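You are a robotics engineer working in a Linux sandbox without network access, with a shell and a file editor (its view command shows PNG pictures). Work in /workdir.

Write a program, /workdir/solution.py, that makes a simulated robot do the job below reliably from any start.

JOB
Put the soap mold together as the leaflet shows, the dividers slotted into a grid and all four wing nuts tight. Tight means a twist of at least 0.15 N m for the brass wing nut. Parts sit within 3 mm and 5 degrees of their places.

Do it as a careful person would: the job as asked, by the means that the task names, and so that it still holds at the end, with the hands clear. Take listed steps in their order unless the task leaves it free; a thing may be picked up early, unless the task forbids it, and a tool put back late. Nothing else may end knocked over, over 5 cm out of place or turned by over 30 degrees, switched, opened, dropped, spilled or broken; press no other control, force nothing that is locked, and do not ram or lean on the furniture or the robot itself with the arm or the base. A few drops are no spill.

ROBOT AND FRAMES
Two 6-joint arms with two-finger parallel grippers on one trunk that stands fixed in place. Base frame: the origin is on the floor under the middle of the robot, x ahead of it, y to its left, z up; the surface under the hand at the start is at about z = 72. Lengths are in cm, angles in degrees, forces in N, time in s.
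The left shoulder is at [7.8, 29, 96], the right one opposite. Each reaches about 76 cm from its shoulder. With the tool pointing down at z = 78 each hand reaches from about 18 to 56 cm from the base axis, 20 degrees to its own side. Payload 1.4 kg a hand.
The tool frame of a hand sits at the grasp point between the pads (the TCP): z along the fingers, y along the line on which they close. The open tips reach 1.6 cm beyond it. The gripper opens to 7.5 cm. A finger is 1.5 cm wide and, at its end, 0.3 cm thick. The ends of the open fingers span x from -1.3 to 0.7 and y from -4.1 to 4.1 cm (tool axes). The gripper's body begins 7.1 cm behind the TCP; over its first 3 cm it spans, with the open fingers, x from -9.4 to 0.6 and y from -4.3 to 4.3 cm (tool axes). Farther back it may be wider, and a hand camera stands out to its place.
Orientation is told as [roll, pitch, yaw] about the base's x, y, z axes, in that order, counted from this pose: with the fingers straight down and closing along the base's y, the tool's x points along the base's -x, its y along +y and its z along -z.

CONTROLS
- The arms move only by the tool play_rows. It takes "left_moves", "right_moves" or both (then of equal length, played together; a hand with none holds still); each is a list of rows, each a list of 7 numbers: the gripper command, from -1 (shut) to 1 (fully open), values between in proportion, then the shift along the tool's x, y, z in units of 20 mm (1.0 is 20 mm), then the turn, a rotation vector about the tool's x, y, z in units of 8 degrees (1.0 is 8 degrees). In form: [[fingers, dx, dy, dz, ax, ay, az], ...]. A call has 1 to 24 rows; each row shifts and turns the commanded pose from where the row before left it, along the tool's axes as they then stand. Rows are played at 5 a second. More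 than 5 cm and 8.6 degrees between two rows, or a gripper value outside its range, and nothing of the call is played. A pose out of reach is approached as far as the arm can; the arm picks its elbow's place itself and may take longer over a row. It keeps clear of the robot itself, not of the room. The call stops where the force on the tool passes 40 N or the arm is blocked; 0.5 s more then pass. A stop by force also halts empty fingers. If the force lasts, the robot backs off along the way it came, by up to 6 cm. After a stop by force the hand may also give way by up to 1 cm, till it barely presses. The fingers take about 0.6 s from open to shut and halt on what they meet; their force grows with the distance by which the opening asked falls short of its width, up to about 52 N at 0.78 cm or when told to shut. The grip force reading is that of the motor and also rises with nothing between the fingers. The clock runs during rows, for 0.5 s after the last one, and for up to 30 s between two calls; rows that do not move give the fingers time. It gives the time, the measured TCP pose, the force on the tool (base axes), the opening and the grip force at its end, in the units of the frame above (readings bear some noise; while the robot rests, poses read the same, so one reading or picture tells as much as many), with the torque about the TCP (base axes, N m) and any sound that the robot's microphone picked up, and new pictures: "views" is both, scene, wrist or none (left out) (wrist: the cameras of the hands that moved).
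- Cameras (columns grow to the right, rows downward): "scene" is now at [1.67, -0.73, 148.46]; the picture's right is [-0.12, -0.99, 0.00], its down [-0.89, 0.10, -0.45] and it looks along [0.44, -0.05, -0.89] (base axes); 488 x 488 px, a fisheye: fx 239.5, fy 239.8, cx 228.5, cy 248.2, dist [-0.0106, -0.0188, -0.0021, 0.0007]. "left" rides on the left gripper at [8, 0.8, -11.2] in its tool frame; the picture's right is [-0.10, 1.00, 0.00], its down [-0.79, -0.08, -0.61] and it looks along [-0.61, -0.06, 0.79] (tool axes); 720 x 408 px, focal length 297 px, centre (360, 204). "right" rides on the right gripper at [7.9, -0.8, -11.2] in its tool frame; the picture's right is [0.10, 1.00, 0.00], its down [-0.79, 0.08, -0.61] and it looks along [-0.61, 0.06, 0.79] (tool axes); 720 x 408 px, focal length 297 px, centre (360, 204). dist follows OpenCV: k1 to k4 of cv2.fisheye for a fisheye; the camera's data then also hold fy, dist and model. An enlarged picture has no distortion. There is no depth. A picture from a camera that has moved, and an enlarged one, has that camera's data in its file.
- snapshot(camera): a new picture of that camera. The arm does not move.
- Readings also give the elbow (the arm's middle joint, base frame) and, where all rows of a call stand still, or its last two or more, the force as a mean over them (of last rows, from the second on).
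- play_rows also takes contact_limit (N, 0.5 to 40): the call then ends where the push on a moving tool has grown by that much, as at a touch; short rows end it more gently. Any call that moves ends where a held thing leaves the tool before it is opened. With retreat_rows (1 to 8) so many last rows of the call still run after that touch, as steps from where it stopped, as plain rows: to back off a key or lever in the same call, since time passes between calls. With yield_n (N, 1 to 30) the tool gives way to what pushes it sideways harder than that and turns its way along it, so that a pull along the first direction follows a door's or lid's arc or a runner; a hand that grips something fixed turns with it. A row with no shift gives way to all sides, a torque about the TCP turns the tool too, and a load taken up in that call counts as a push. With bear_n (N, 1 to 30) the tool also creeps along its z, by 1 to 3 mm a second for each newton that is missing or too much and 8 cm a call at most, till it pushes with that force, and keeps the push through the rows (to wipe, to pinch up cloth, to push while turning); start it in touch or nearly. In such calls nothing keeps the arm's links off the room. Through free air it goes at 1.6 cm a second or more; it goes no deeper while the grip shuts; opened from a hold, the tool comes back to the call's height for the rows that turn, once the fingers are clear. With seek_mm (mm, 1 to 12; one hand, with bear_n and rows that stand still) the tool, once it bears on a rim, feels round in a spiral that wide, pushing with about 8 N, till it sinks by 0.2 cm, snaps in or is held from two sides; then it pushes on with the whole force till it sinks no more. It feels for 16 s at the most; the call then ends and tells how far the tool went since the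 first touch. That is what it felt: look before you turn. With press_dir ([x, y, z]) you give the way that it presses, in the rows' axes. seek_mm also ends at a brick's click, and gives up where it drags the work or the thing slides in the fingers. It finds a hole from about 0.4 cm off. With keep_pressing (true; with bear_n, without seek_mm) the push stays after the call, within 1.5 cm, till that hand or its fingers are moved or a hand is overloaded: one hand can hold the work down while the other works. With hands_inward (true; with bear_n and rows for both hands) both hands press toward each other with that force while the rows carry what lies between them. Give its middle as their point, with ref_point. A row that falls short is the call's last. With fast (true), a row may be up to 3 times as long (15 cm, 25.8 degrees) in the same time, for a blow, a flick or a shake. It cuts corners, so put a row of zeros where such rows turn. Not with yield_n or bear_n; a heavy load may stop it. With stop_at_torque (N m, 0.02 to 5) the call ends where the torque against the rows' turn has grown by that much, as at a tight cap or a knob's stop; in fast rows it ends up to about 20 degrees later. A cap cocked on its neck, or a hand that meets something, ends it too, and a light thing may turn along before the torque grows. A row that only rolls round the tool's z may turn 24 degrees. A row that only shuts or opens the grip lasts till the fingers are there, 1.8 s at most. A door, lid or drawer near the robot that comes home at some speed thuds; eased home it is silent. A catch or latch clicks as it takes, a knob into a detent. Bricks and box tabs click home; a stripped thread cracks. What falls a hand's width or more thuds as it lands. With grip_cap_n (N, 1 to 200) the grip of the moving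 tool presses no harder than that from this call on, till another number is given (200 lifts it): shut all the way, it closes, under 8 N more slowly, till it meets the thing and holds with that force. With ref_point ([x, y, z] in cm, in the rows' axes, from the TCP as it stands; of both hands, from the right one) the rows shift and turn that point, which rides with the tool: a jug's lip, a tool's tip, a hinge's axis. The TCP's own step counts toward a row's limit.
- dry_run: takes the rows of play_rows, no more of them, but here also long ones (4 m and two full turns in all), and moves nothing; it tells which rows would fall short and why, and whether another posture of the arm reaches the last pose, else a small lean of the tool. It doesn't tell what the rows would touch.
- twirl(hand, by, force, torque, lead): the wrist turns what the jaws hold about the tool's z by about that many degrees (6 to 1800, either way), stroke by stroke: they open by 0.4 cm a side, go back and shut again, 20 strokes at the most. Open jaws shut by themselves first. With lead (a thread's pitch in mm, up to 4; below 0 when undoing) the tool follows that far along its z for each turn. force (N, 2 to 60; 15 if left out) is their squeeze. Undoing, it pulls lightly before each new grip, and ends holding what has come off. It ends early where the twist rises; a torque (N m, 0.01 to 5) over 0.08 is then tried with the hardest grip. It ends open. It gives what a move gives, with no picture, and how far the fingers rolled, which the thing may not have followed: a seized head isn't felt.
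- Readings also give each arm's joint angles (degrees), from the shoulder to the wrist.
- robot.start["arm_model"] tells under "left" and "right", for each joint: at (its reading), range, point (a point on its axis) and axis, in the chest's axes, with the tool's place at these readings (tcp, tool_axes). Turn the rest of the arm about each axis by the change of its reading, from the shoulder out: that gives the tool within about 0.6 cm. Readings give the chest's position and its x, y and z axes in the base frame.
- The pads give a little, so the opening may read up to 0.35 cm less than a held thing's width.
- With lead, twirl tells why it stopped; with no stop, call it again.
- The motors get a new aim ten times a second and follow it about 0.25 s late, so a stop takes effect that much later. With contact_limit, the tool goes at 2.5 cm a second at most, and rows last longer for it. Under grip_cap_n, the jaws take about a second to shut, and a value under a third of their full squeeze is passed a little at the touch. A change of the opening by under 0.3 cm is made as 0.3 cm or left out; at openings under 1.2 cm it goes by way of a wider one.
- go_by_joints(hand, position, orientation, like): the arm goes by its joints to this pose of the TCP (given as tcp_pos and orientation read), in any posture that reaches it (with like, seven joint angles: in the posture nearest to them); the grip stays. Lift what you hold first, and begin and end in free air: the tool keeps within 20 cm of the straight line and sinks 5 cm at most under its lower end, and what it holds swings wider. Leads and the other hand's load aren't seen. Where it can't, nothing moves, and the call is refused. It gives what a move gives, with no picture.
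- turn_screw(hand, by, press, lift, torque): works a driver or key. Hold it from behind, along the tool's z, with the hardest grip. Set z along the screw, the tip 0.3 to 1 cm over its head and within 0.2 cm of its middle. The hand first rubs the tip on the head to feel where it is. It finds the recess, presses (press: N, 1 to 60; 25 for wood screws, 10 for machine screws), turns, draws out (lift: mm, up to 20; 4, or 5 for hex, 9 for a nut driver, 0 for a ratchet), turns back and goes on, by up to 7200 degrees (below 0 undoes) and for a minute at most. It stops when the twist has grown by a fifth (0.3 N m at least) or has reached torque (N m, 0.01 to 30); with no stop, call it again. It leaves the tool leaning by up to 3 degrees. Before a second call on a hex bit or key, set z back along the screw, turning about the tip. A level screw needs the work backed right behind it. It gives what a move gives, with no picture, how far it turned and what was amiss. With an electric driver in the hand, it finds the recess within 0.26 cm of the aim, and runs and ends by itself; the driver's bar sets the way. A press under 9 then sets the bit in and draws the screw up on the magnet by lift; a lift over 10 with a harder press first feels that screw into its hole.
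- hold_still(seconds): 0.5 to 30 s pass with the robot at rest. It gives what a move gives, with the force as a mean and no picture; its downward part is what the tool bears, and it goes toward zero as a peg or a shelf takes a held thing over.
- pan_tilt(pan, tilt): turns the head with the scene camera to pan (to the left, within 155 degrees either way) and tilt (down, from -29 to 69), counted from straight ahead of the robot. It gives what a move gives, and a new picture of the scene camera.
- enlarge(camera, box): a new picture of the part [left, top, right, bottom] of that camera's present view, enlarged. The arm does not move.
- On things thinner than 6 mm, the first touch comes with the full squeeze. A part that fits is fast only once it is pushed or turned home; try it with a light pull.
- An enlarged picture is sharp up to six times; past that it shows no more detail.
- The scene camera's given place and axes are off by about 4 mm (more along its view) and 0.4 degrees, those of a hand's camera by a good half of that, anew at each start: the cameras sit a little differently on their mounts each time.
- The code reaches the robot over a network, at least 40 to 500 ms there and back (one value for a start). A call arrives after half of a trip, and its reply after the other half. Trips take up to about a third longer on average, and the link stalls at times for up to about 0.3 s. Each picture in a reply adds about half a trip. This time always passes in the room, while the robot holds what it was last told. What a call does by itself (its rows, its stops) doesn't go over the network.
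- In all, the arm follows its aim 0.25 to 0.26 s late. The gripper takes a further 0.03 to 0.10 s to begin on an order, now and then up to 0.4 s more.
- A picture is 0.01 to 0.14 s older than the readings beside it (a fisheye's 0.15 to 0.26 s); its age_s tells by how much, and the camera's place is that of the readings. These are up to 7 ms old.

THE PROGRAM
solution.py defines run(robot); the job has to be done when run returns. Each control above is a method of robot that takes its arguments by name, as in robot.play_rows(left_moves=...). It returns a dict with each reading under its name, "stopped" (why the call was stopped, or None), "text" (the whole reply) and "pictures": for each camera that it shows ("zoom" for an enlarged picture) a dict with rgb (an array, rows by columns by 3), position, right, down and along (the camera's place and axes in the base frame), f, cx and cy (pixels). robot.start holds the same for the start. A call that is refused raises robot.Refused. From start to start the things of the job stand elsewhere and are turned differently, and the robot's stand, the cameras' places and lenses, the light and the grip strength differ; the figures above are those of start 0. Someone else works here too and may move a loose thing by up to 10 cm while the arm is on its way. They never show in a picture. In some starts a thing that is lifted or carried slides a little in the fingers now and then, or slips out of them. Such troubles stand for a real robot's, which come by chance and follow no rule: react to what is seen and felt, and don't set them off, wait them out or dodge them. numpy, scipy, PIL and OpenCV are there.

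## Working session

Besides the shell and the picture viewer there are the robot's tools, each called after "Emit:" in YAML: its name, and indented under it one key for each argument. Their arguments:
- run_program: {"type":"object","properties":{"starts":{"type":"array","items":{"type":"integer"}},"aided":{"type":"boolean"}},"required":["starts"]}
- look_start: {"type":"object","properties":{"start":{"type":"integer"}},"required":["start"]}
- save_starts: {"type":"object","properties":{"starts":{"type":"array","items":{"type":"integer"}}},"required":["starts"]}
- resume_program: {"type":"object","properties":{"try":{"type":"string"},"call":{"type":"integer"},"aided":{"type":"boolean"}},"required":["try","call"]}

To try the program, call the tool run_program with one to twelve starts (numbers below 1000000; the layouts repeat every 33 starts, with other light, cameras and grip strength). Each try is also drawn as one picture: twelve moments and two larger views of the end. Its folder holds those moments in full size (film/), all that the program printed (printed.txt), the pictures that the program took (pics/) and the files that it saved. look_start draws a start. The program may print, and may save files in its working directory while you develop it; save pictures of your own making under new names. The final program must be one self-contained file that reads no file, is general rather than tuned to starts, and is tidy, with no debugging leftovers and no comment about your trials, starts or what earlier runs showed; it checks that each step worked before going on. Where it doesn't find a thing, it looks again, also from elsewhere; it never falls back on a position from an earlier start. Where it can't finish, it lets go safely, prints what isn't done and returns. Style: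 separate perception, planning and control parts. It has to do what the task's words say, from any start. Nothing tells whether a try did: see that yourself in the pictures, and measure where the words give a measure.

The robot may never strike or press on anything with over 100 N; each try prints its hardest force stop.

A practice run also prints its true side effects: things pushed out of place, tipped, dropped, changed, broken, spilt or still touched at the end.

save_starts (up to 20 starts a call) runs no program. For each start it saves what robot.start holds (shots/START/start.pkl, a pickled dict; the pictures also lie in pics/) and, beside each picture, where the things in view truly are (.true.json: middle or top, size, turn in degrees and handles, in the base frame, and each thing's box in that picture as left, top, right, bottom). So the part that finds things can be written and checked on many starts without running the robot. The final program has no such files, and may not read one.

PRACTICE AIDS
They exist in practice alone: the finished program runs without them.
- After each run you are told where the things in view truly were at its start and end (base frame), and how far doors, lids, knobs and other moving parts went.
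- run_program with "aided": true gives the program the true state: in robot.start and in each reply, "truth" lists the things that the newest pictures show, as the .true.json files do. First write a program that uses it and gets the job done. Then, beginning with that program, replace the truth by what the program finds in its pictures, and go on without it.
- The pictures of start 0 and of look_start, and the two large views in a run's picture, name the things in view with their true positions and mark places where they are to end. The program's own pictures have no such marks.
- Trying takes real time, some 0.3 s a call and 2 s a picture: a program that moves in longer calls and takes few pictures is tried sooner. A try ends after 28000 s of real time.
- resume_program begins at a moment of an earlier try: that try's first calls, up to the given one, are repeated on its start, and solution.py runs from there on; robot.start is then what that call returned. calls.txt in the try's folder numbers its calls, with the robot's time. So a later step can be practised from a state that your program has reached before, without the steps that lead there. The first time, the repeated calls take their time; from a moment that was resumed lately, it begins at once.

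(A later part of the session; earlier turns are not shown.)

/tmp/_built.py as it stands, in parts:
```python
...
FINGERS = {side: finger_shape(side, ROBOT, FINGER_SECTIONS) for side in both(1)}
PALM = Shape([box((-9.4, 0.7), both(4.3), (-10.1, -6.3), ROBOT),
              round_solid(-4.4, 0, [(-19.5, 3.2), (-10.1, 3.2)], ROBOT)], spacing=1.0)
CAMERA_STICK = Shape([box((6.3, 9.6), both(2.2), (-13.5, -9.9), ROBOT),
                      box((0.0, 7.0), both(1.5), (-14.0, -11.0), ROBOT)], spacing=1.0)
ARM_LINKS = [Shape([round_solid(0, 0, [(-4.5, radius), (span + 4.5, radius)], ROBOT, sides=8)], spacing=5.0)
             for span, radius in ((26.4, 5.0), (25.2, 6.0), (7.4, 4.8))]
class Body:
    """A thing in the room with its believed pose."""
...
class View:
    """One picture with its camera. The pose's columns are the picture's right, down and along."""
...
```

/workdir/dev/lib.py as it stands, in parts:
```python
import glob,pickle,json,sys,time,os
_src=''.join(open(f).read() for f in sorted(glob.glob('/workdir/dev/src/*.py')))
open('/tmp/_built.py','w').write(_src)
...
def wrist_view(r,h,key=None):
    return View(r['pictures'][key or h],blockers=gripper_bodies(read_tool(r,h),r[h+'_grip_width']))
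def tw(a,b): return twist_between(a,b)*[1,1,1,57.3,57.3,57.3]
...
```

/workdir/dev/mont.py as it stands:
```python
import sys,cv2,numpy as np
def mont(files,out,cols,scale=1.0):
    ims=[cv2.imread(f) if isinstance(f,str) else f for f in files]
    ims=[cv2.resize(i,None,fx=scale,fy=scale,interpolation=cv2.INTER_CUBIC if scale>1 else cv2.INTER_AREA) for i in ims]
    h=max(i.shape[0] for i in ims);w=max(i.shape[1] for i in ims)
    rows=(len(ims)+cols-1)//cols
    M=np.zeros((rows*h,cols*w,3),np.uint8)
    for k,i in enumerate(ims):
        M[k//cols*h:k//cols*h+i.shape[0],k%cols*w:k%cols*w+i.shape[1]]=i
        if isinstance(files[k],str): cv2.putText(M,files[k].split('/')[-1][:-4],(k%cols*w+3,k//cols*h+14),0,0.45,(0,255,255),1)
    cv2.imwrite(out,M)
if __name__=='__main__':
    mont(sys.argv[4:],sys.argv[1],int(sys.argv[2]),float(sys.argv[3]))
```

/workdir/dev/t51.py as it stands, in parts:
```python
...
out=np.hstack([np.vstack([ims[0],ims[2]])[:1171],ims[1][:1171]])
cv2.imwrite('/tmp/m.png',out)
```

Emit:
run_program:
  starts: [74,75,76,77,78,79,80,81,82,83,84,85]
  aided: true

```text
start 74: the program ran to its end; ended at 412 s after 220 calls; force stops 0; side effects: none; picture: runs/042_start74/film.png
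truly, at the start (base frame, cm): long mold wall middle [53.0, 9.8, 74.5], turned -2.0 degrees; short mold wall middle [57.9, -37.4, 74.5], turned -89.0 degrees; dark clamp bar middle [68.2, -54.2, 72.6], turned -18.0 degrees; long mold wall middle [57.8, 14.3, 74.5], turned -180.0 degrees; short mold wall middle [67.7, -40.7, 74.5], turned 43.0 degrees; dark clamp bar middle [56.9, 34.7, 72.6], turned 32.0 degrees; long white divider middle [43.9, 24.4, 75.0], turned -3.0 degrees; long white divider middle [43.6, 20.2, 75.0], turned -3.0 degrees; short green divider middle [47.9, -32.3, 75.0], turned -2.0 degrees; short green divider middle [47.8, -36.5, 75.0], turned -2.0 degrees; short green divider middle [47.6, -40.7, 75.0], turned -2.0 degrees; short green divider middle [47.5, -44.9, 75.0], turned -2.0 degrees; brass wing nut middle [33.8, -16.0, 72.7], turned 92.0 degrees; brass wing nut middle [35.1, -5.9, 72.7], turned -14.0 degrees; brass wing nut middle [69.0, -24.6, 72.7], turned 136.0 degrees; brass wing nut middle [40.5, -19.3, 72.7], turned -131.0 degrees
truly, at the end (base frame, cm): long mold wall middle [42.8, -8.6, 76.9], turned -93.0 degrees; short mold wall middle [59.7, -37.2, 72.7], turned -90.0 degrees; dark clamp bar middle [68.2, -54.2, 72.6], turned -18.0 degrees; long mold wall middle [26.3, -7.6, 76.9], turned 87.0 degrees; short mold wall middle [67.8, -40.8, 74.5], turned 45.0 degrees; dark clamp bar middle [52.3, 10.8, 72.6], turned -14.0 degrees; long white divider middle [43.9, 24.4, 75.0], turned -4.0 degrees; long white divider middle [44.3, 20.6, 74.2], turned -9.0 degrees; short green divider middle [47.9, -32.3, 75.0], turned -2.0 degrees; short green divider middle [47.8, -36.5, 75.0], turned -2.0 degrees; short green divider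 middle [47.6, -40.7, 75.0], turned -2.0 degrees; short green divider middle [47.3, -37.3, 76.2], turned -2.0 degrees; brass wing nut middle [32.8, -45.9, 73.0], turned 140.0 degrees; brass wing nut middle [30.3, -30.7, 73.0], turned 0.0 degrees; brass wing nut middle [69.0, -24.6, 72.7], turned 136.0 degrees; brass wing nut middle [30.1, -40.6, 73.0], turned -177.0 degrees
DROP short wall 4 23 [ 55.88 -37.16  85.9 ] ([59.7, -37.2, 72.7], -90.0, 90) [72.0, 73.4]
DROP white divider 6 21 [43.46 17.03 86.03] ([42.7, 80.5, 75.8], -90.0, 0) [73.0, 78.7]
DROP green divider 11 22 [ 44.39 -26.64  86.9 ] ([47.3, -37.3, 76.2], -2.0, 0) [74.0, 78.4]
DROP bar 15 22 [43.85  8.15 84.46] ([52.3, 10.8, 72.6], -14.0, 180) [72.0, 73.2]
wall 643 s, cpu 81 s, 221 calls

start 75: the program ran to its end; ended at 522 s after 247 calls; force stops 0; side effects: none; picture: runs/042_start75/film.png
truly, at the start (base frame, cm): long mold wall middle [56.5, 22.2, 74.5], turned -5.0 degrees; short mold wall middle [59.1, -27.2, 74.5], turned 73.0 degrees; dark clamp bar middle [46.5, -38.5, 72.6], turned 179.0 degrees; long mold wall middle [60.5, 28.0, 74.5], turned -1.0 degrees; short mold wall middle [67.5, -24.3, 74.5], turned 82.0 degrees; dark clamp bar middle [67.6, 52.1, 72.6], turned -53.0 degrees; long white divider middle [52.3, 39.3, 75.0], turned 0.0 degrees; long white divider middle [52.3, 35.1, 75.0], turned 0.0 degrees; short green divider middle [45.6, -19.7, 75.0], turned 1.0 degrees; short green divider middle [45.7, -23.9, 75.0], turned 1.0 degrees; short green divider middle [45.7, -28.1, 75.0], turned 1.0 degrees; short green divider middle [45.8, -32.3, 75.0], turned 1.0 degrees; brass wing nut middle [38.6, -2.8, 72.7], turned -36.0 degrees; brass wing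 nut middle [26.1, -7.3, 72.7], turned 179.0 degrees; brass wing nut middle [30.3, 6.5, 72.7], turned 132.0 degrees; brass wing nut middle [39.1, 9.9, 72.7], turned -68.0 degrees
truly, at the end (base frame, cm): long mold wall middle [26.4, 0.1, 76.9], turned 94.0 degrees; short mold wall middle [38.1, -15.3, 75.0], turned 164.0 degrees; dark clamp bar middle [46.7, -38.6, 72.6], turned 179.0 degrees; long mold wall middle [42.9, 1.2, 76.9], turned -86.0 degrees; short mold wall middle [67.5, -24.3, 74.5], turned 82.0 degrees; dark clamp bar middle [67.6, 52.1, 72.6], turned -53.0 degrees; long white divider middle [52.3, 39.4, 75.0], turned 0.0 degrees; long white divider middle [51.5, 26.1, 74.2], turned -18.0 degrees; short green divider middle [45.6, -19.9, 75.0], turned 1.0 degrees; short green divider middle [45.7, -23.9, 75.0], turned 1.0 degrees; short green divider middle [45.7, -28.1, 75.0], turned 1.0 degrees; short green divider middle [44.1, -22.1, 76.2], turned 2.0 degrees; brass wing nut middle [36.5, 22.9, 73.0], turned 153.0 degrees; brass wing nut middle [30.2, -38.4, 72.6], turned -178.0 degrees; brass wing nut middle [30.5, 28.7, 73.0], turned 179.0 degrees; wide divider holder middle [45.7, -26.0, 73.0], turned -89.0 degrees
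DROP short wall 25 25 [ 35.59 -10.46  83.02] ([38.1, -15.3, 75.0], 164.0, 94) [73.9, 76.0]
DROP white divider 11 23 [47.72 16.86 86.61] ([51.5, 26.1, 74.2], -18.0, 0) [72.0, 76.4]
DROP green divider 12 20 [ 39.53 -11.35  86.41] ([44.1, -22.1, 76.2], 2.0, 0) [74.0, 78.4]
DROP bar 5 19 [ 46.78 -36.98  83.62] ([46.7, -38.6, 72.6], 179.0, 0) [72.0, 73.2]
wall 709 s, cpu 82 s, 248 calls

start 76: the program ran to its end; ended at 706 s after 323 calls; force stops 0; side effects: none; picture: runs/042_start76/film.png
truly, at the start (base frame, cm): long mold wall middle [33.0, -0.2, 74.5], turned -93.0 degrees; short mold wall middle [60.2, -47.9, 74.5], turned 6.0 degrees; dark clamp bar middle [45.9, -54.2, 72.6], turned -12.0 degrees; long mold wall middle [46.9, 18.4, 74.5], turned -5.0 degrees; short mold wall middle [73.9, -37.8, 74.5], turned 136.0 degrees; dark clamp bar middle [42.3, 39.3, 72.6], turned 179.0 degrees; long white divider middle [47.8, 30.9, 75.0], turned 2.0 degrees; long white divider middle [47.9, 26.7, 75.0], turned 2.0 degrees; short green divider middle [47.6, -27.7, 75.0], turned -9.0 degrees; short green divider middle [46.9, -31.9, 75.0], turned -9.0 degrees; short green divider middle [46.2, -36.0, 75.0], turned -9.0 degrees; short green divider middle [45.5, -40.2, 75.0], turned -9.0 degrees; brass wing nut middle [69.3, -13.5, 72.7], turned -15.0 degrees; brass wing nut middle [38.1, -9.7, 72.7], turned 102.0 degrees; brass wing nut middle [42.3, 12.5, 72.7], turned -179.0 degrees; brass wing nut middle [69.2, -26.2, 72.7], turned -112.0 degrees
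truly, at the end (base frame, cm): long mold wall middle [26.2, -1.2, 76.9], turned 89.0 degrees; short mold wall middle [34.8, 10.0, 76.9], turned -1.0 degrees; dark clamp bar middle [48.8, -44.5, 72.6], turned -12.0 degrees; long mold wall middle [42.9, -1.6, 76.9], turned -91.0 degrees; short mold wall middle [34.4, -12.7, 76.9], turned 179.0 degrees; long white divider middle [47.8, 30.9, 75.0], turned 2.0 degrees; long white divider middle [47.8, 26.7, 75.0], turned 1.0 degrees; short green divider middle [47.6, -27.7, 75.0], turned -9.0 degrees; short green divider middle [46.9, -31.9, 75.0], turned -9.0 degrees; short green divider middle [34.8, -8.0, 79.0], turned -2.0 degrees; short green divider middle [44.7, -22.8, 72.2], turned -8.0 degrees; brass wing nut middle [69.3, -13.5, 72.7], turned -15.0 degrees; brass wing nut middle [33.3, -46.0, 73.0], turned 133.0 degrees; brass wing nut middle [36.7, -25.2, 73.0], turned 24.0 degrees; brass wing nut middle [69.2, -26.2, 72.7], turned -112.0 degrees; soap mold base middle [34.6, -1.3, 76.8], turned -91.0 degrees
DROP white divider 5 22 [47.24 25.38 86.57] ([47.8, 26.7, 75.0], 1.0, 0) [72.8, 77.2]
DROP green divider 13 22 [ 40.11 -16.18  86.44] ([44.7, -22.8, 72.2], -8.0, 90) [72.0, 72.4]
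DROP bar 9 20 [ 47.66 -32.59  82.54] ([48.8, -44.5, 72.6], -12.0, 0) [72.0, 73.2]
DROP green divider 19 21 [33.25 -7.74 82.19] ([34.8, -8.0, 79.0], -2.0, 22) [74.3, 83.7]
wall 930 s, cpu 89 s, 324 calls

start 77: the program ran to its end; ended at 502 s after 249 calls; force stops 0; side effects: none; picture: runs/042_start77/film.png
truly, at the start (base frame, cm): long mold wall middle [52.9, 22.5, 74.5], turned 174.0 degrees; short mold wall middle [65.6, -32.4, 74.5], turned -130.0 degrees; dark clamp bar middle [47.8, -43.3, 72.6], turned -11.0 degrees; long mold wall middle [55.5, 28.9, 74.5], turned -4.0 degrees; short mold wall middle [33.2, -28.0, 74.5], turned -111.0 degrees; dark clamp bar middle [39.0, 49.6, 72.6], turned 35.0 degrees; long white divider middle [52.0, 39.1, 75.0], turned 0.0 degrees; long white divider middle [52.0, 34.9, 75.0], turned 0.0 degrees; short green divider middle [46.5, -19.4, 75.0], turned 2.0 degrees; short green divider middle [46.7, -23.6, 75.0], turned 2.0 degrees; short green divider middle [46.8, -27.8, 75.0], turned 2.0 degrees; short green divider middle [46.9, -32.0, 75.0], turned 2.0 degrees; brass wing nut middle [32.7, -9.4, 72.7], turned 80.0 degrees; brass wing nut middle [29.8, 21.9, 72.7], turned 73.0 degrees; brass wing nut middle [24.6, -10.3, 72.7], turned -3.0 degrees; brass wing nut middle [29.1, 5.6, 72.7], turned -150.0 degrees
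truly, at the end (base frame, cm): long mold wall middle [27.7, -1.5, 76.9], turned 93.0 degrees; short mold wall middle [35.6, 10.2, 76.9], turned 3.0 degrees; dark clamp bar middle [47.9, -43.3, 72.6], turned -11.0 degrees; long mold wall middle [44.4, -0.7, 76.9], turned -87.0 degrees; short mold wall middle [36.6, -12.4, 76.9], turned -177.0 degrees; dark clamp bar middle [39.0, 49.6, 72.6], turned 35.0 degrees; long white divider middle [52.0, 38.9, 75.0], turned 0.0 degrees; long white divider middle [36.4, 0.2, 77.3], turned -67.0 degrees; short green divider middle [46.5, -19.5, 75.0], turned 2.0 degrees; short green divider middle [46.6, -23.4, 75.0], turned 2.0 degrees; short green divider middle [36.7, -20.7, 73.6], turned 71.0 degrees; short green divider middle [47.0, -31.8, 75.0], turned 2.0 degrees; brass wing nut middle [29.8, 21.9, 72.7], turned 73.0 degrees; brass wing nut middle [29.4, -43.0, 73.0], turned 160.0 degrees; wide divider holder middle [46.7, -25.5, 73.0], turned -88.0 degrees; soap mold base middle [36.0, -1.1, 76.8], turned -88.0 degrees
DROP white divider 18 23 [35.45 -0.8  86.81] ([36.4, 0.2, 77.3], -67.0, 95) [74.4, 80.1]
DROP green divider 7 19 [ 46.36 -24.71  86.25] ([47.0, -31.8, 75.0], 2.0, 0) [72.8, 77.2]
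T bar the right arm was stopped: a pose was out of reach
DROP green divider 14 17 [37.13 -7.69 84.03] ([36.7, -20.7, 73.6], 71.0, 86) [72.0, 75.2]
wall 696 s, cpu 69 s, 250 calls

start 78: the program ran to its end; ended at 500 s after 265 calls; force stops 0; side effects: none; picture: runs/042_start78/film.png
truly, at the start (base frame, cm): long mold wall middle [52.7, 27.9, 74.5], turned -6.0 degrees; short mold wall middle [55.5, -23.6, 74.5], turned -96.0 degrees; dark clamp bar middle [30.9, -31.9, 72.6], turned 100.0 degrees; long mold wall middle [53.0, 33.6, 74.5], turned 0.0 degrees; short mold wall middle [69.9, -20.4, 74.5], turned 14.0 degrees; dark clamp bar middle [48.2, 51.4, 72.6], turned -180.0 degrees; long white divider middle [46.5, 45.1, 75.0], turned 2.0 degrees; long white divider middle [46.6, 40.9, 75.0], turned 2.0 degrees; short green divider middle [44.1, -13.6, 75.0], turned 5.0 degrees; short green divider middle [44.4, -17.8, 75.0], turned 5.0 degrees; short green divider middle [44.8, -22.0, 75.0], turned 5.0 degrees; short green divider middle [45.1, -26.2, 75.0], turned 5.0 degrees; brass wing nut middle [35.4, 27.9, 72.7], turned -26.0 degrees; brass wing nut middle [37.6, 0.2, 72.7], turned -15.0 degrees; brass wing nut middle [68.3, 8.7, 72.7], turned -94.0 degrees; brass wing nut middle [28.9, -18.5, 72.7], turned 130.0 degrees
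truly, at the end (base frame, cm): long mold wall middle [26.4, 6.5, 76.9], turned 89.0 degrees; short mold wall middle [34.5, -4.9, 76.9], turned 179.0 degrees; dark clamp bar middle [32.1, -30.2, 72.6], turned 89.0 degrees; long mold wall middle [43.0, 6.3, 76.9], turned -91.0 degrees; short mold wall middle [34.8, 17.7, 76.9], turned -1.0 degrees; dark clamp bar middle [48.2, 51.4, 72.6], turned -180.0 degrees; long white divider middle [37.2, 6.3, 76.6], turned -91.0 degrees; long white divider middle [32.2, 6.5, 76.6], turned -91.0 degrees; short green divider middle [44.1, -13.6, 75.0], turned 5.0 degrees; short green divider middle [44.4, -17.8, 75.0], turned 5.0 degrees; short green divider middle [42.1, -12.1, 76.2], turned 2.0 degrees; short green divider middle [45.1, -26.2, 75.0], turned 5.0 degrees; brass wing nut middle [48.1, -28.6, 72.7], turned -117.0 degrees; brass wing nut middle [68.3, 8.7, 72.7], turned -94.0 degrees; brass wing nut middle [28.9, -18.5, 72.7], turned 130.0 degrees; wide divider holder middle [44.6, -19.9, 73.0], turned -85.0 degrees
DROP green divider 4 20 [ 44.62 -25.76  86.04] ([45.0, -26.2, 75.0], 5.0, 0) [72.8, 77.2]
DROP bar 10 22 [ 33.56 -23.6   84.78] ([32.1, -30.2, 72.6], 89.0, 0) [72.0, 73.2]
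DROP nut 17 40 [ 48.72 -24.89  83.85] ([48.1, -28.6, 72.7], -116.0, 87) [71.4, 74.1]
DROP green divider 12 18 [36.6  -3.05 85.59] ([42.1, -12.1, 76.2], 2.0, 0) [74.0, 78.4]
wall 709 s, cpu 73 s, 266 calls

start 79: the program ran to its end; ended at 425 s after 221 calls; force stops 0; side effects: none; picture: runs/042_start79/film.png
truly, at the start (base frame, cm): long mold wall middle [54.0, 17.9, 74.5], turned -1.0 degrees; short mold wall middle [65.7, -49.6, 74.5], turned 151.0 degrees; dark clamp bar middle [32.0, -25.4, 72.6], turned -98.0 degrees; long mold wall middle [52.2, 23.1, 74.5], turned -5.0 degrees; short mold wall middle [70.4, -29.8, 74.5], turned -86.0 degrees; dark clamp bar middle [61.0, 45.2, 72.6], turned -40.0 degrees; long white divider middle [52.0, 34.1, 75.0], turned 0.0 degrees; long white divider middle [52.0, 29.9, 75.0], turned 0.0 degrees; short green divider middle [52.3, -25.2, 75.0], turned -7.0 degrees; short green divider middle [51.8, -29.4, 75.0], turned -7.0 degrees; short green divider middle [51.3, -33.5, 75.0], turned -7.0 degrees; short green divider middle [50.8, -37.7, 75.0], turned -7.0 degrees; brass wing nut middle [38.4, 12.9, 72.7], turned -126.0 degrees; brass wing nut middle [40.4, 5.4, 72.7], turned 112.0 degrees; brass wing nut middle [33.3, 10.8, 72.7], turned -126.0 degrees; brass wing nut middle [53.7, -43.8, 72.7], turned -18.0 degrees
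truly, at the end (base frame, cm): long mold wall middle [28.2, 0.9, 76.9], turned 88.0 degrees; short mold wall middle [61.2, -34.3, 75.7], turned 150.0 degrees; dark clamp bar middle [34.1, -16.5, 73.0], turned -178.0 degrees; long mold wall middle [44.8, 0.4, 76.9], turned -92.0 degrees; short mold wall middle [70.4, -29.8, 74.5], turned -86.0 degrees; long white divider middle [49.4, 18.5, 72.2], turned -33.0 degrees; short green divider middle [52.3, -25.2, 75.0], turned -7.0 degrees; short green divider middle [51.8, -29.2, 75.0], turned -7.0 degrees; short green divider middle [51.3, -33.6, 75.0], turned -7.0 degrees; short green divider middle [50.9, -37.8, 75.0], turned -7.0 degrees; brass wing nut middle [53.7, -43.8, 72.7], turned -18.0 degrees; soap mold base middle [36.5, 0.7, 76.8], turned -92.0 degrees; wide divider holder middle [51.5, -31.5, 73.0], turned -97.0 degrees
DROP short wall 14 28 [ 57.95 -25.53  89.28] ([61.2, -34.3, 75.7], 150.0, 10) [72.0, 79.4]
DROP white divider 15 22 [39.27  4.42 86.74] ([49.4, 18.5, 72.2], -33.0, 90) [72.0, 72.4]
T green divider the right arm was stopped: a pose was out of reach
DROP bar 16 20 [ 35.96 -11.27  83.62] ([34.1, -16.5, 73.0], -178.0, 90) [72.0, 74.0]
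wall 651 s, cpu 84 s, 222 calls

start 80: the program ran to its end; ended at 850 s after 360 calls; force stops 0; side effects: none; picture: runs/042_start80/film.png
truly, at the start (base frame, cm): long mold wall middle [43.5, 14.1, 74.5], turned -2.0 degrees; short mold wall middle [80.4, -34.9, 74.5], turned 119.0 degrees; dark clamp bar middle [55.0, -47.6, 72.6], turned -9.0 degrees; long mold wall middle [46.7, 18.8, 74.5], turned -2.0 degrees; short mold wall middle [50.8, -55.9, 74.5], turned 178.0 degrees; dark clamp bar middle [70.5, 35.8, 72.6], turned 112.0 degrees; long white divider middle [48.1, 29.4, 75.0], turned 9.0 degrees; long white divider middle [48.8, 25.3, 75.0], turned 9.0 degrees; short green divider middle [56.2, -27.9, 75.0], turned 15.0 degrees; short green divider middle [57.3, -32.0, 75.0], turned 15.0 degrees; short green divider middle [58.4, -36.0, 75.0], turned 15.0 degrees; short green divider middle [59.5, -40.1, 75.0], turned 15.0 degrees; brass wing nut middle [34.1, -1.9, 72.7], turned -79.0 degrees; brass wing nut middle [40.1, 3.2, 72.7], turned -125.0 degrees; brass wing nut middle [41.6, -9.2, 72.7], turned 137.0 degrees; brass wing nut middle [39.3, -24.5, 72.7], turned 23.0 degrees
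truly, at the end (base frame, cm): long mold wall middle [28.2, -2.2, 76.9], turned 89.0 degrees; short mold wall middle [36.7, 8.9, 76.9], turned -1.0 degrees; dark clamp bar middle [53.0, -34.9, 74.6], turned 16.0 degrees; long mold wall middle [44.8, -2.5, 76.9], turned -91.0 degrees; short mold wall middle [36.4, -13.7, 76.9], turned 179.0 degrees; dark clamp bar middle [70.5, 35.8, 72.6], turned 112.0 degrees; long white divider middle [48.2, 29.5, 75.0], turned 9.0 degrees; long white divider middle [48.8, 25.3, 75.0], turned 9.0 degrees; short green divider middle [56.0, -28.2, 75.0], turned 15.0 degrees; short green divider middle [57.2, -31.7, 75.0], turned 15.0 degrees; short green divider middle [58.5, -36.3, 75.0], turned 15.0 degrees; short green divider middle [59.5, -40.1, 75.0], turned 15.0 degrees; brass wing nut middle [41.7, -34.4, 73.0], turned 124.0 degrees; brass wing nut middle [41.5, -21.4, 72.7], turned 105.0 degrees; wide divider holder middle [57.9, -34.0, 73.0], turned -75.0 degrees; soap mold base middle [36.6, -2.4, 76.8], turned -91.0 degrees
DROP white divider 7 23 [47.24 23.41 86.14] ([48.2, 29.5, 75.0], 9.0, 0) [72.8, 77.2]
DROP green divider 6 20 [ 55.3  -23.43  86.78] ([56.0, -28.2, 75.0], 15.0, 6) [72.8, 77.2]
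DROP bar 10 18 [ 49.29 -23.26  83.13] ([53.0, -34.9, 74.6], 16.0, 180) [74.0, 75.2]
T green divider the green divider is not where it was
wall 955 s, cpu 97 s, 361 calls

start 81: the program ran to its end; ended at 454 s after 220 calls; force stops 0; side effects: none; picture: runs/042_start81/film.png
truly, at the start (base frame, cm): long mold wall middle [55.7, 28.5, 74.5], turned 174.0 degrees; short mold wall middle [65.0, -21.8, 74.5], turned -80.0 degrees; dark clamp bar middle [41.6, -40.3, 72.6], turned -173.0 degrees; long mold wall middle [57.7, 56.0, 74.5], turned -22.0 degrees; short mold wall middle [71.5, -39.8, 74.5], turned 13.0 degrees; dark clamp bar middle [57.8, 45.1, 72.6], turned 2.0 degrees; long white divider middle [57.1, 39.3, 75.0], turned 1.0 degrees; long white divider middle [57.2, 35.1, 75.0], turned 1.0 degrees; short green divider middle [44.0, -18.5, 75.0], turned 8.0 degrees; short green divider middle [44.5, -22.6, 75.0], turned 8.0 degrees; short green divider middle [45.1, -26.8, 75.0], turned 8.0 degrees; short green divider middle [45.7, -31.0, 75.0], turned 8.0 degrees; brass wing nut middle [40.0, 0.9, 72.7], turned 53.0 degrees; brass wing nut middle [46.0, 19.3, 72.7], turned 121.0 degrees; brass wing nut middle [32.8, 17.2, 72.7], turned -60.0 degrees; brass wing nut middle [41.8, 9.8, 72.7], turned 125.0 degrees
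truly, at the end (base frame, cm): long mold wall middle [36.9, 4.0, 76.9], turned 112.0 degrees; short mold wall middle [65.0, -21.8, 74.5], turned -80.0 degrees; dark clamp bar middle [41.3, -39.8, 72.6], turned 178.0 degrees; long mold wall middle [57.7, 56.0, 74.5], turned -22.0 degrees; short mold wall middle [63.2, -44.1, 74.5], turned 34.0 degrees; dark clamp bar middle [57.8, 45.1, 72.6], turned 2.0 degrees; long white divider middle [57.1, 39.6, 75.0], turned 1.0 degrees; long white divider middle [41.0, 7.7, 74.6], turned -64.0 degrees; short green divider middle [44.0, -18.5, 75.0], turned 8.0 degrees; short green divider middle [44.5, -22.6, 75.0], turned 8.0 degrees; short green divider middle [45.2, -26.7, 75.0], turned 8.0 degrees; short green divider middle [45.7, -31.0, 75.0], turned 8.0 degrees; brass wing nut middle [38.3, 23.1, 73.0], turned 36.0 degrees; brass wing nut middle [29.3, 34.7, 73.0], turned -140.0 degrees; brass wing nut middle [29.3, 23.2, 73.0], turned 4.0 degrees; wide divider holder middle [44.8, -24.7, 73.0], turned -82.0 degrees
DROP long wall 20 23 [28.91  1.23 87.25] ([36.9, 4.0, 76.9], 112.0, 0) [74.4, 79.4]
DROP short wall 8 12 [ 57.09 -46.1   79.66] ([63.2, -44.1, 74.5], 34.0, 0) [72.0, 77.0]
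DROP white divider 18 23 [35.39  2.2  85.65] ([41.0, 7.7, 74.6], -64.0, 90) [74.4, 74.8]
DROP green divider 8 19 [ 43.77 -17.65  86.37] ([45.2, -26.7, 75.0], 8.0, 0) [72.8, 77.2]
DROP bar 5 19 [ 42.44 -39.02  83.69] ([41.3, -39.8, 72.6], 178.0, 0) [72.0, 73.2]
wall 632 s, cpu 70 s, 221 calls

start 82: the program ran to its end; ended at 437 s after 232 calls; force stops 0; side effects: none; picture: runs/042_start82/film.png
truly, at the start (base frame, cm): long mold wall middle [55.0, 14.5, 74.5], turned -1.0 degrees; short mold wall middle [69.1, -22.5, 74.5], turned -99.0 degrees; dark clamp bar middle [40.5, -53.9, 72.6], turned -78.0 degrees; long mold wall middle [49.1, 19.6, 74.5], turned 0.0 degrees; short mold wall middle [65.1, -38.4, 74.5], turned 42.0 degrees; dark clamp bar middle [64.1, 38.5, 72.6], turned -17.0 degrees; long white divider middle [52.0, 29.1, 75.0], turned 0.0 degrees; long white divider middle [52.0, 24.9, 75.0], turned 0.0 degrees; short green divider middle [45.3, -27.0, 75.0], turned -7.0 degrees; short green divider middle [44.8, -31.1, 75.0], turned -7.0 degrees; short green divider middle [44.3, -35.3, 75.0], turned -7.0 degrees; short green divider middle [43.7, -39.5, 75.0], turned -7.0 degrees; brass wing nut middle [69.4, -3.9, 72.7], turned 76.0 degrees; brass wing nut middle [36.3, -1.6, 72.7], turned -106.0 degrees; brass wing nut middle [37.9, -10.6, 72.7], turned 145.0 degrees; brass wing nut middle [30.8, 4.1, 72.7], turned 111.0 degrees
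truly, at the end (base frame, cm): long mold wall middle [43.1, -3.2, 76.9], turned -91.0 degrees; short mold wall middle [69.1, -22.5, 74.5], turned -99.0 degrees; dark clamp bar middle [43.0, -40.4, 74.6], turned -10.0 degrees; long mold wall middle [26.5, -2.7, 76.9], turned 89.0 degrees; short mold wall middle [57.4, -33.5, 72.7], turned 64.0 degrees; dark clamp bar middle [64.1, 38.5, 72.6], turned -17.0 degrees; long white divider middle [52.0, 29.1, 75.0], turned 0.0 degrees; long white divider middle [49.1, 20.5, 74.2], turned -10.0 degrees; short green divider middle [45.3, -27.0, 75.0], turned -7.0 degrees; short green divider middle [44.8, -31.1, 75.0], turned -7.0 degrees; short green divider middle [44.3, -35.3, 75.0], turned -7.0 degrees; short green divider middle [43.1, -20.0, 72.2], turned 2.0 degrees; brass wing nut middle [69.4, -3.9, 72.7], turned 76.0 degrees; brass wing nut middle [30.8, -43.5, 73.0], turned 157.0 degrees; brass wing nut middle [54.9, -46.3, 73.0], turned 144.0 degrees; brass wing nut middle [36.3, 43.8, 73.0], turned 134.0 degrees
DROP short wall 9 30 [ 60.88 -28.05  86.73] ([57.4, -33.5, 72.7], 64.0, 90) [72.0, 73.4]
DROP white divider 10 22 [44.4  11.75 86.2 ] ([49.1, 20.5, 74.2], -10.0, 0) [72.0, 76.4]
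DROP green divider 14 22 [ 38.1  -14.59  86.37] ([43.1, -20.0, 72.2], 2.0, 90) [72.0, 72.4]
DROP bar 14 23 [ 42.19 -27.11  84.3 ] ([43.0, -40.4, 74.6], -10.0, 0) [74.0, 75.2]
wall 656 s, cpu 77 s, 233 calls

start 83: the program ran to its end; ended at 753 s after 374 calls; force stops 0; side effects: none; picture: runs/042_start83/film.png
truly, at the start (base frame, cm): long mold wall middle [38.0, 12.6, 74.5], turned -7.0 degrees; short mold wall middle [77.8, -38.7, 74.5], turned 129.0 degrees; dark clamp bar middle [25.4, -32.2, 72.6], turned 87.0 degrees; long mold wall middle [53.5, 37.5, 74.5], turned -13.0 degrees; short mold wall middle [63.0, -46.1, 74.5], turned -104.0 degrees; dark clamp bar middle [52.0, 29.8, 72.6], turned -4.0 degrees; long white divider middle [52.3, 24.4, 75.0], turned -1.0 degrees; long white divider middle [52.3, 20.2, 75.0], turned -1.0 degrees; short green divider middle [46.1, -35.1, 75.0], turned 27.0 degrees; short green divider middle [48.0, -38.9, 75.0], turned 27.0 degrees; short green divider middle [49.9, -42.6, 75.0], turned 27.0 degrees; short green divider middle [51.8, -46.4, 75.0], turned 27.0 degrees; brass wing nut middle [31.8, -1.3, 72.7], turned -107.0 degrees; brass wing nut middle [28.1, -7.4, 72.7], turned 53.0 degrees; brass wing nut middle [36.9, -15.0, 72.7], turned -151.0 degrees; brass wing nut middle [68.9, -36.2, 72.7], turned -177.0 degrees
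truly, at the end (base frame, cm): long mold wall middle [25.7, -4.6, 76.9], turned 86.0 degrees; short mold wall middle [33.2, -16.3, 76.9], turned 177.0 degrees; dark clamp bar middle [30.6, -21.8, 73.3], turned -4.0 degrees; long mold wall middle [42.4, -5.5, 76.9], turned -94.0 degrees; short mold wall middle [34.9, 6.2, 76.9], turned -3.0 degrees; dark clamp bar middle [52.0, 29.8, 72.6], turned -4.0 degrees; long white divider middle [36.6, -5.1, 76.6], turned -94.0 degrees; long white divider middle [31.6, -5.0, 76.6], turned -94.0 degrees; short green divider middle [45.8, -34.6, 75.0], turned 27.0 degrees; short green divider middle [47.7, -38.4, 75.0], turned 27.0 degrees; short green divider middle [42.7, -24.3, 72.2], turned -11.0 degrees; short green divider middle [48.9, -28.8, 74.2], turned 14.0 degrees; brass wing nut middle [33.2, -27.5, 73.0], turned 5.0 degrees; brass wing nut middle [35.8, -33.7, 73.0], turned 41.0 degrees; brass wing nut middle [41.7, -21.7, 73.4], turned -94.0 degrees; brass wing nut middle [68.9, -36.2, 72.7], turned -177.0 degrees
DROP green divider 17 23 [ 35.11 -12.17  86.29] ([41.7, -19.7, 76.6], 10.0, 9) [74.4, 78.8]
DROP bar 21 21 [ 33.62 -16.65  83.44] ([30.6, -21.8, 73.3], -4.0, 90) [72.0, 74.5]
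DROP nut 23 25 [ 42.38 -17.14  82.99] ([41.7, -21.7, 73.4], -94.0, 6) [72.3, 74.6]
DROP green divider 14 24 [ 43.09 -20.64  87.26] ([48.9, -28.8, 74.2], 14.0, 0) [72.0, 76.4]
wall 1080 s, cpu 103 s, 375 calls

start 84: the program ran to its end; ended at 401 s after 217 calls; force stops 0; side effects: none; picture: runs/042_start84/film.png
truly, at the start (base frame, cm): long mold wall middle [53.8, 16.6, 74.5], turned -3.0 degrees; short mold wall middle [60.1, -26.6, 74.5], turned 113.0 degrees; dark clamp bar middle [56.9, -49.2, 72.6], turned -111.0 degrees; long mold wall middle [41.7, 24.0, 74.5], turned -1.0 degrees; short mold wall middle [71.3, -32.8, 74.5], turned -72.0 degrees; dark clamp bar middle [45.9, 42.5, 72.6], turned -9.0 degrees; long white divider middle [55.3, 35.3, 75.0], turned 2.0 degrees; long white divider middle [55.4, 31.1, 75.0], turned 2.0 degrees; short green divider middle [41.5, -24.9, 75.0], turned 3.0 degrees; short green divider middle [41.7, -29.1, 75.0], turned 3.0 degrees; short green divider middle [41.9, -33.3, 75.0], turned 3.0 degrees; short green divider middle [42.1, -37.5, 75.0], turned 3.0 degrees; brass wing nut middle [33.0, -3.6, 72.7], turned 63.0 degrees; brass wing nut middle [33.1, 14.9, 72.7], turned -32.0 degrees; brass wing nut middle [39.5, -10.6, 72.7], turned 145.0 degrees; brass wing nut middle [37.0, 4.9, 72.7], turned 145.0 degrees
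truly, at the end (base frame, cm): long mold wall middle [53.8, 16.6, 74.5], turned -3.0 degrees; short mold wall middle [39.1, -21.3, 73.9], turned -177.0 degrees; dark clamp bar middle [56.9, -49.2, 72.6], turned -111.0 degrees; long mold wall middle [40.8, 24.7, 74.5], turned -3.0 degrees; short mold wall middle [71.3, -32.8, 74.5], turned -72.0 degrees; dark clamp bar middle [46.4, 43.6, 72.6], turned 0.0 degrees; long white divider middle [55.3, 35.4, 75.0], turned 2.0 degrees; long white divider middle [39.8, 3.7, 76.6], turned -70.0 degrees; short green divider middle [41.5, -25.2, 75.0], turned 3.0 degrees; short green divider middle [41.7, -29.2, 75.0], turned 3.0 degrees; short green divider middle [41.9, -33.1, 75.0], turned 3.0 degrees; short green divider middle [42.1, -33.8, 76.0], turned 3.0 degrees; brass wing nut middle [31.2, 40.6, 73.0], turned 24.0 degrees; brass wing nut middle [37.5, 34.6, 73.0], turned 58.0 degrees; brass wing nut middle [45.9, -43.8, 73.0], turned 176.0 degrees; brass wing nut middle [30.8, -44.2, 73.0], turned 162.0 degrees
DROP long wall 6 21 [40.41 24.06 86.51] ([40.8, 24.7, 74.5], -3.0, 0) [72.0, 77.0]
DROP short wall 18 20 [ 34.13 -11.22  82.93] ([39.1, -21.3, 73.9], -177.0, 120) [72.0, 75.7]
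DROP white divider 19 23 [32.16  0.35 86.44] ([39.8, 3.7, 76.6], -70.0, 0) [74.4, 78.8]
DROP green divider 9 21 [ 41.32 -23.35  86.4 ] ([42.1, -33.8, 76.0], 3.0, 28) [74.0, 78.1]
DROP bar 6 20 [45.55 39.44 83.9 ] ([46.4, 43.6, 72.6], 0.0, 0) [72.0, 73.2]
wall 595 s, cpu 72 s, 218 calls

start 85: the program ran to its end; ended at 523 s after 268 calls; force stops 0; side effects: none; picture: runs/042_start85/film.png
truly, at the start (base frame, cm): long mold wall middle [51.9, 17.9, 74.5], turned -6.0 degrees; short mold wall middle [46.3, -44.2, 74.5], turned 179.0 degrees; dark clamp bar middle [51.4, -55.4, 72.6], turned -179.0 degrees; long mold wall middle [55.4, 24.5, 74.5], turned 2.0 degrees; short mold wall middle [73.5, -41.1, 74.5], turned 60.0 degrees; dark clamp bar middle [41.7, 41.3, 72.6], turned 106.0 degrees; long white divider middle [59.4, 35.6, 75.0], turned 11.0 degrees; long white divider middle [60.2, 31.4, 75.0], turned 11.0 degrees; short green divider middle [43.2, -25.0, 75.0], turned -8.0 degrees; short green divider middle [42.6, -29.1, 75.0], turned -8.0 degrees; short green divider middle [42.0, -33.3, 75.0], turned -8.0 degrees; short green divider middle [41.5, -37.4, 75.0], turned -8.0 degrees; brass wing nut middle [34.8, 5.6, 72.7], turned -59.0 degrees; brass wing nut middle [29.6, -15.0, 72.7], turned 16.0 degrees; brass wing nut middle [26.9, 13.1, 72.7], turned 110.0 degrees; brass wing nut middle [69.4, -6.7, 72.7], turned -129.0 degrees
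truly, at the end (base frame, cm): long mold wall middle [50.2, 15.0, 74.2], turned -17.0 degrees; short mold wall middle [46.3, -44.2, 74.5], turned 179.0 degrees; dark clamp bar middle [51.4, -55.4, 72.6], turned -179.0 degrees; long mold wall middle [45.0, -1.2, 76.9], turned -92.0 degrees; short mold wall middle [73.5, -41.1, 74.5], turned 60.0 degrees; dark clamp bar middle [41.7, 41.3, 72.6], turned 106.0 degrees; long white divider middle [59.4, 35.6, 75.0], turned 11.0 degrees; long white divider middle [60.2, 31.4, 75.0], turned 11.0 degrees; short green divider middle [43.2, -25.0, 75.0], turned -8.0 degrees; short green divider middle [42.6, -29.1, 75.0], turned -8.0 degrees; short green divider middle [42.0, -33.3, 75.0], turned -8.0 degrees; short green divider middle [41.5, -37.4, 75.0], turned -8.0 degrees; brass wing nut middle [51.2, 43.1, 73.0], turned 47.0 degrees; brass wing nut middle [24.3, -46.9, 73.0], turned -151.0 degrees; soap mold base middle [36.6, -0.8, 76.8], turned -92.0 degrees; wide divider holder middle [42.3, -31.2, 73.0], turned -98.0 degrees
EXC Trouble('not found: long wall') [('run', 3227), ('go', 3252), ('persist', 2919), ('recover', 3026), ('search', 3008)]
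wall 703 s, cpu 89 s, 269 calls
```

```bash
cd /workdir/dev; cat > drops.py <<'EOF'
from lib import *
SH=[FINGERS[-1],FINGERS[1],PALM,CAMERA_STICK]+ARM_LINKS
FILES=sorted(glob.glob('/workdir/runs/042_*/drop_*.pkl'))
def load_drop(f):
    d=pickle.load(open(f,'rb'));V=[]
    for v in d['views']:
        w=View(v['picture'],v['pose'],[Body('robot',p,SH[i]) for i,p in v['blockers']],[Body('robot',p,SH[i]) for i,p in v['veils']])
        w.looks-=w.looks[0,0]-v['looks0'];V.append(w)
    d['views']=V;d['things']=[Body(k,p) for k,p in d['things']];d['gone']=[Body(k,p) for k,p in d['gone']]
    d['name']=f.split('start')[1].replace('/drop_','.')[:-4]
    return d
EOF
python3 - <<'EOF'
import sys;sys.path.insert(0,'/workdir/dev')
from drops import *
ims=[]
for f in FILES:
    d=load_drop(f);v=d['views'][3]
    im=cv2.resize(v.rgb.astype(np.uint8)[100:388,100:388,::-1],(200,200),interpolation=cv2.INTER_AREA)
    cv2.putText(im,d['name']+' '+d['kind'][:7],(2,12),0,.45,(0,255,255),1,cv2.LINE_AA);ims.append(im)
print(len(ims),v.rgb.shape)
while len(ims)%8: ims.append(0*im)
cv2.imwrite('/tmp/m.png',np.vstack([np.hstack(ims[i:i+8]) for i in range(0,len(ims),8)]))
EOF
cat ../runs/042_start85/trace.txt | tail -12 | cut -c1-220
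```

```text
43 (488, 488, 3)
180 332s   grooves 0.04
180 332s found 0 long wall [54.28 13.67 74.5 ] 1.0
180 332s plan long wall 0.15 [54.28 13.67 74.5 ]
185 342s   inspect 0.21
185 342s TROUBLE the long wall is not where it was
191 351s lost [('long wall', 0.28)] []
221 416s   grooves 0.0
221 416s found 11 long wall [53.04 14.12 74.5 ] 1.0
221 416s plan long wall 0.26 [53.04 14.12 74.5 ]
224 420s   inspect 0.23
224 420s TROUBLE the long wall is not where it was
229 428s lost [('long wall', 0.26)] []
```

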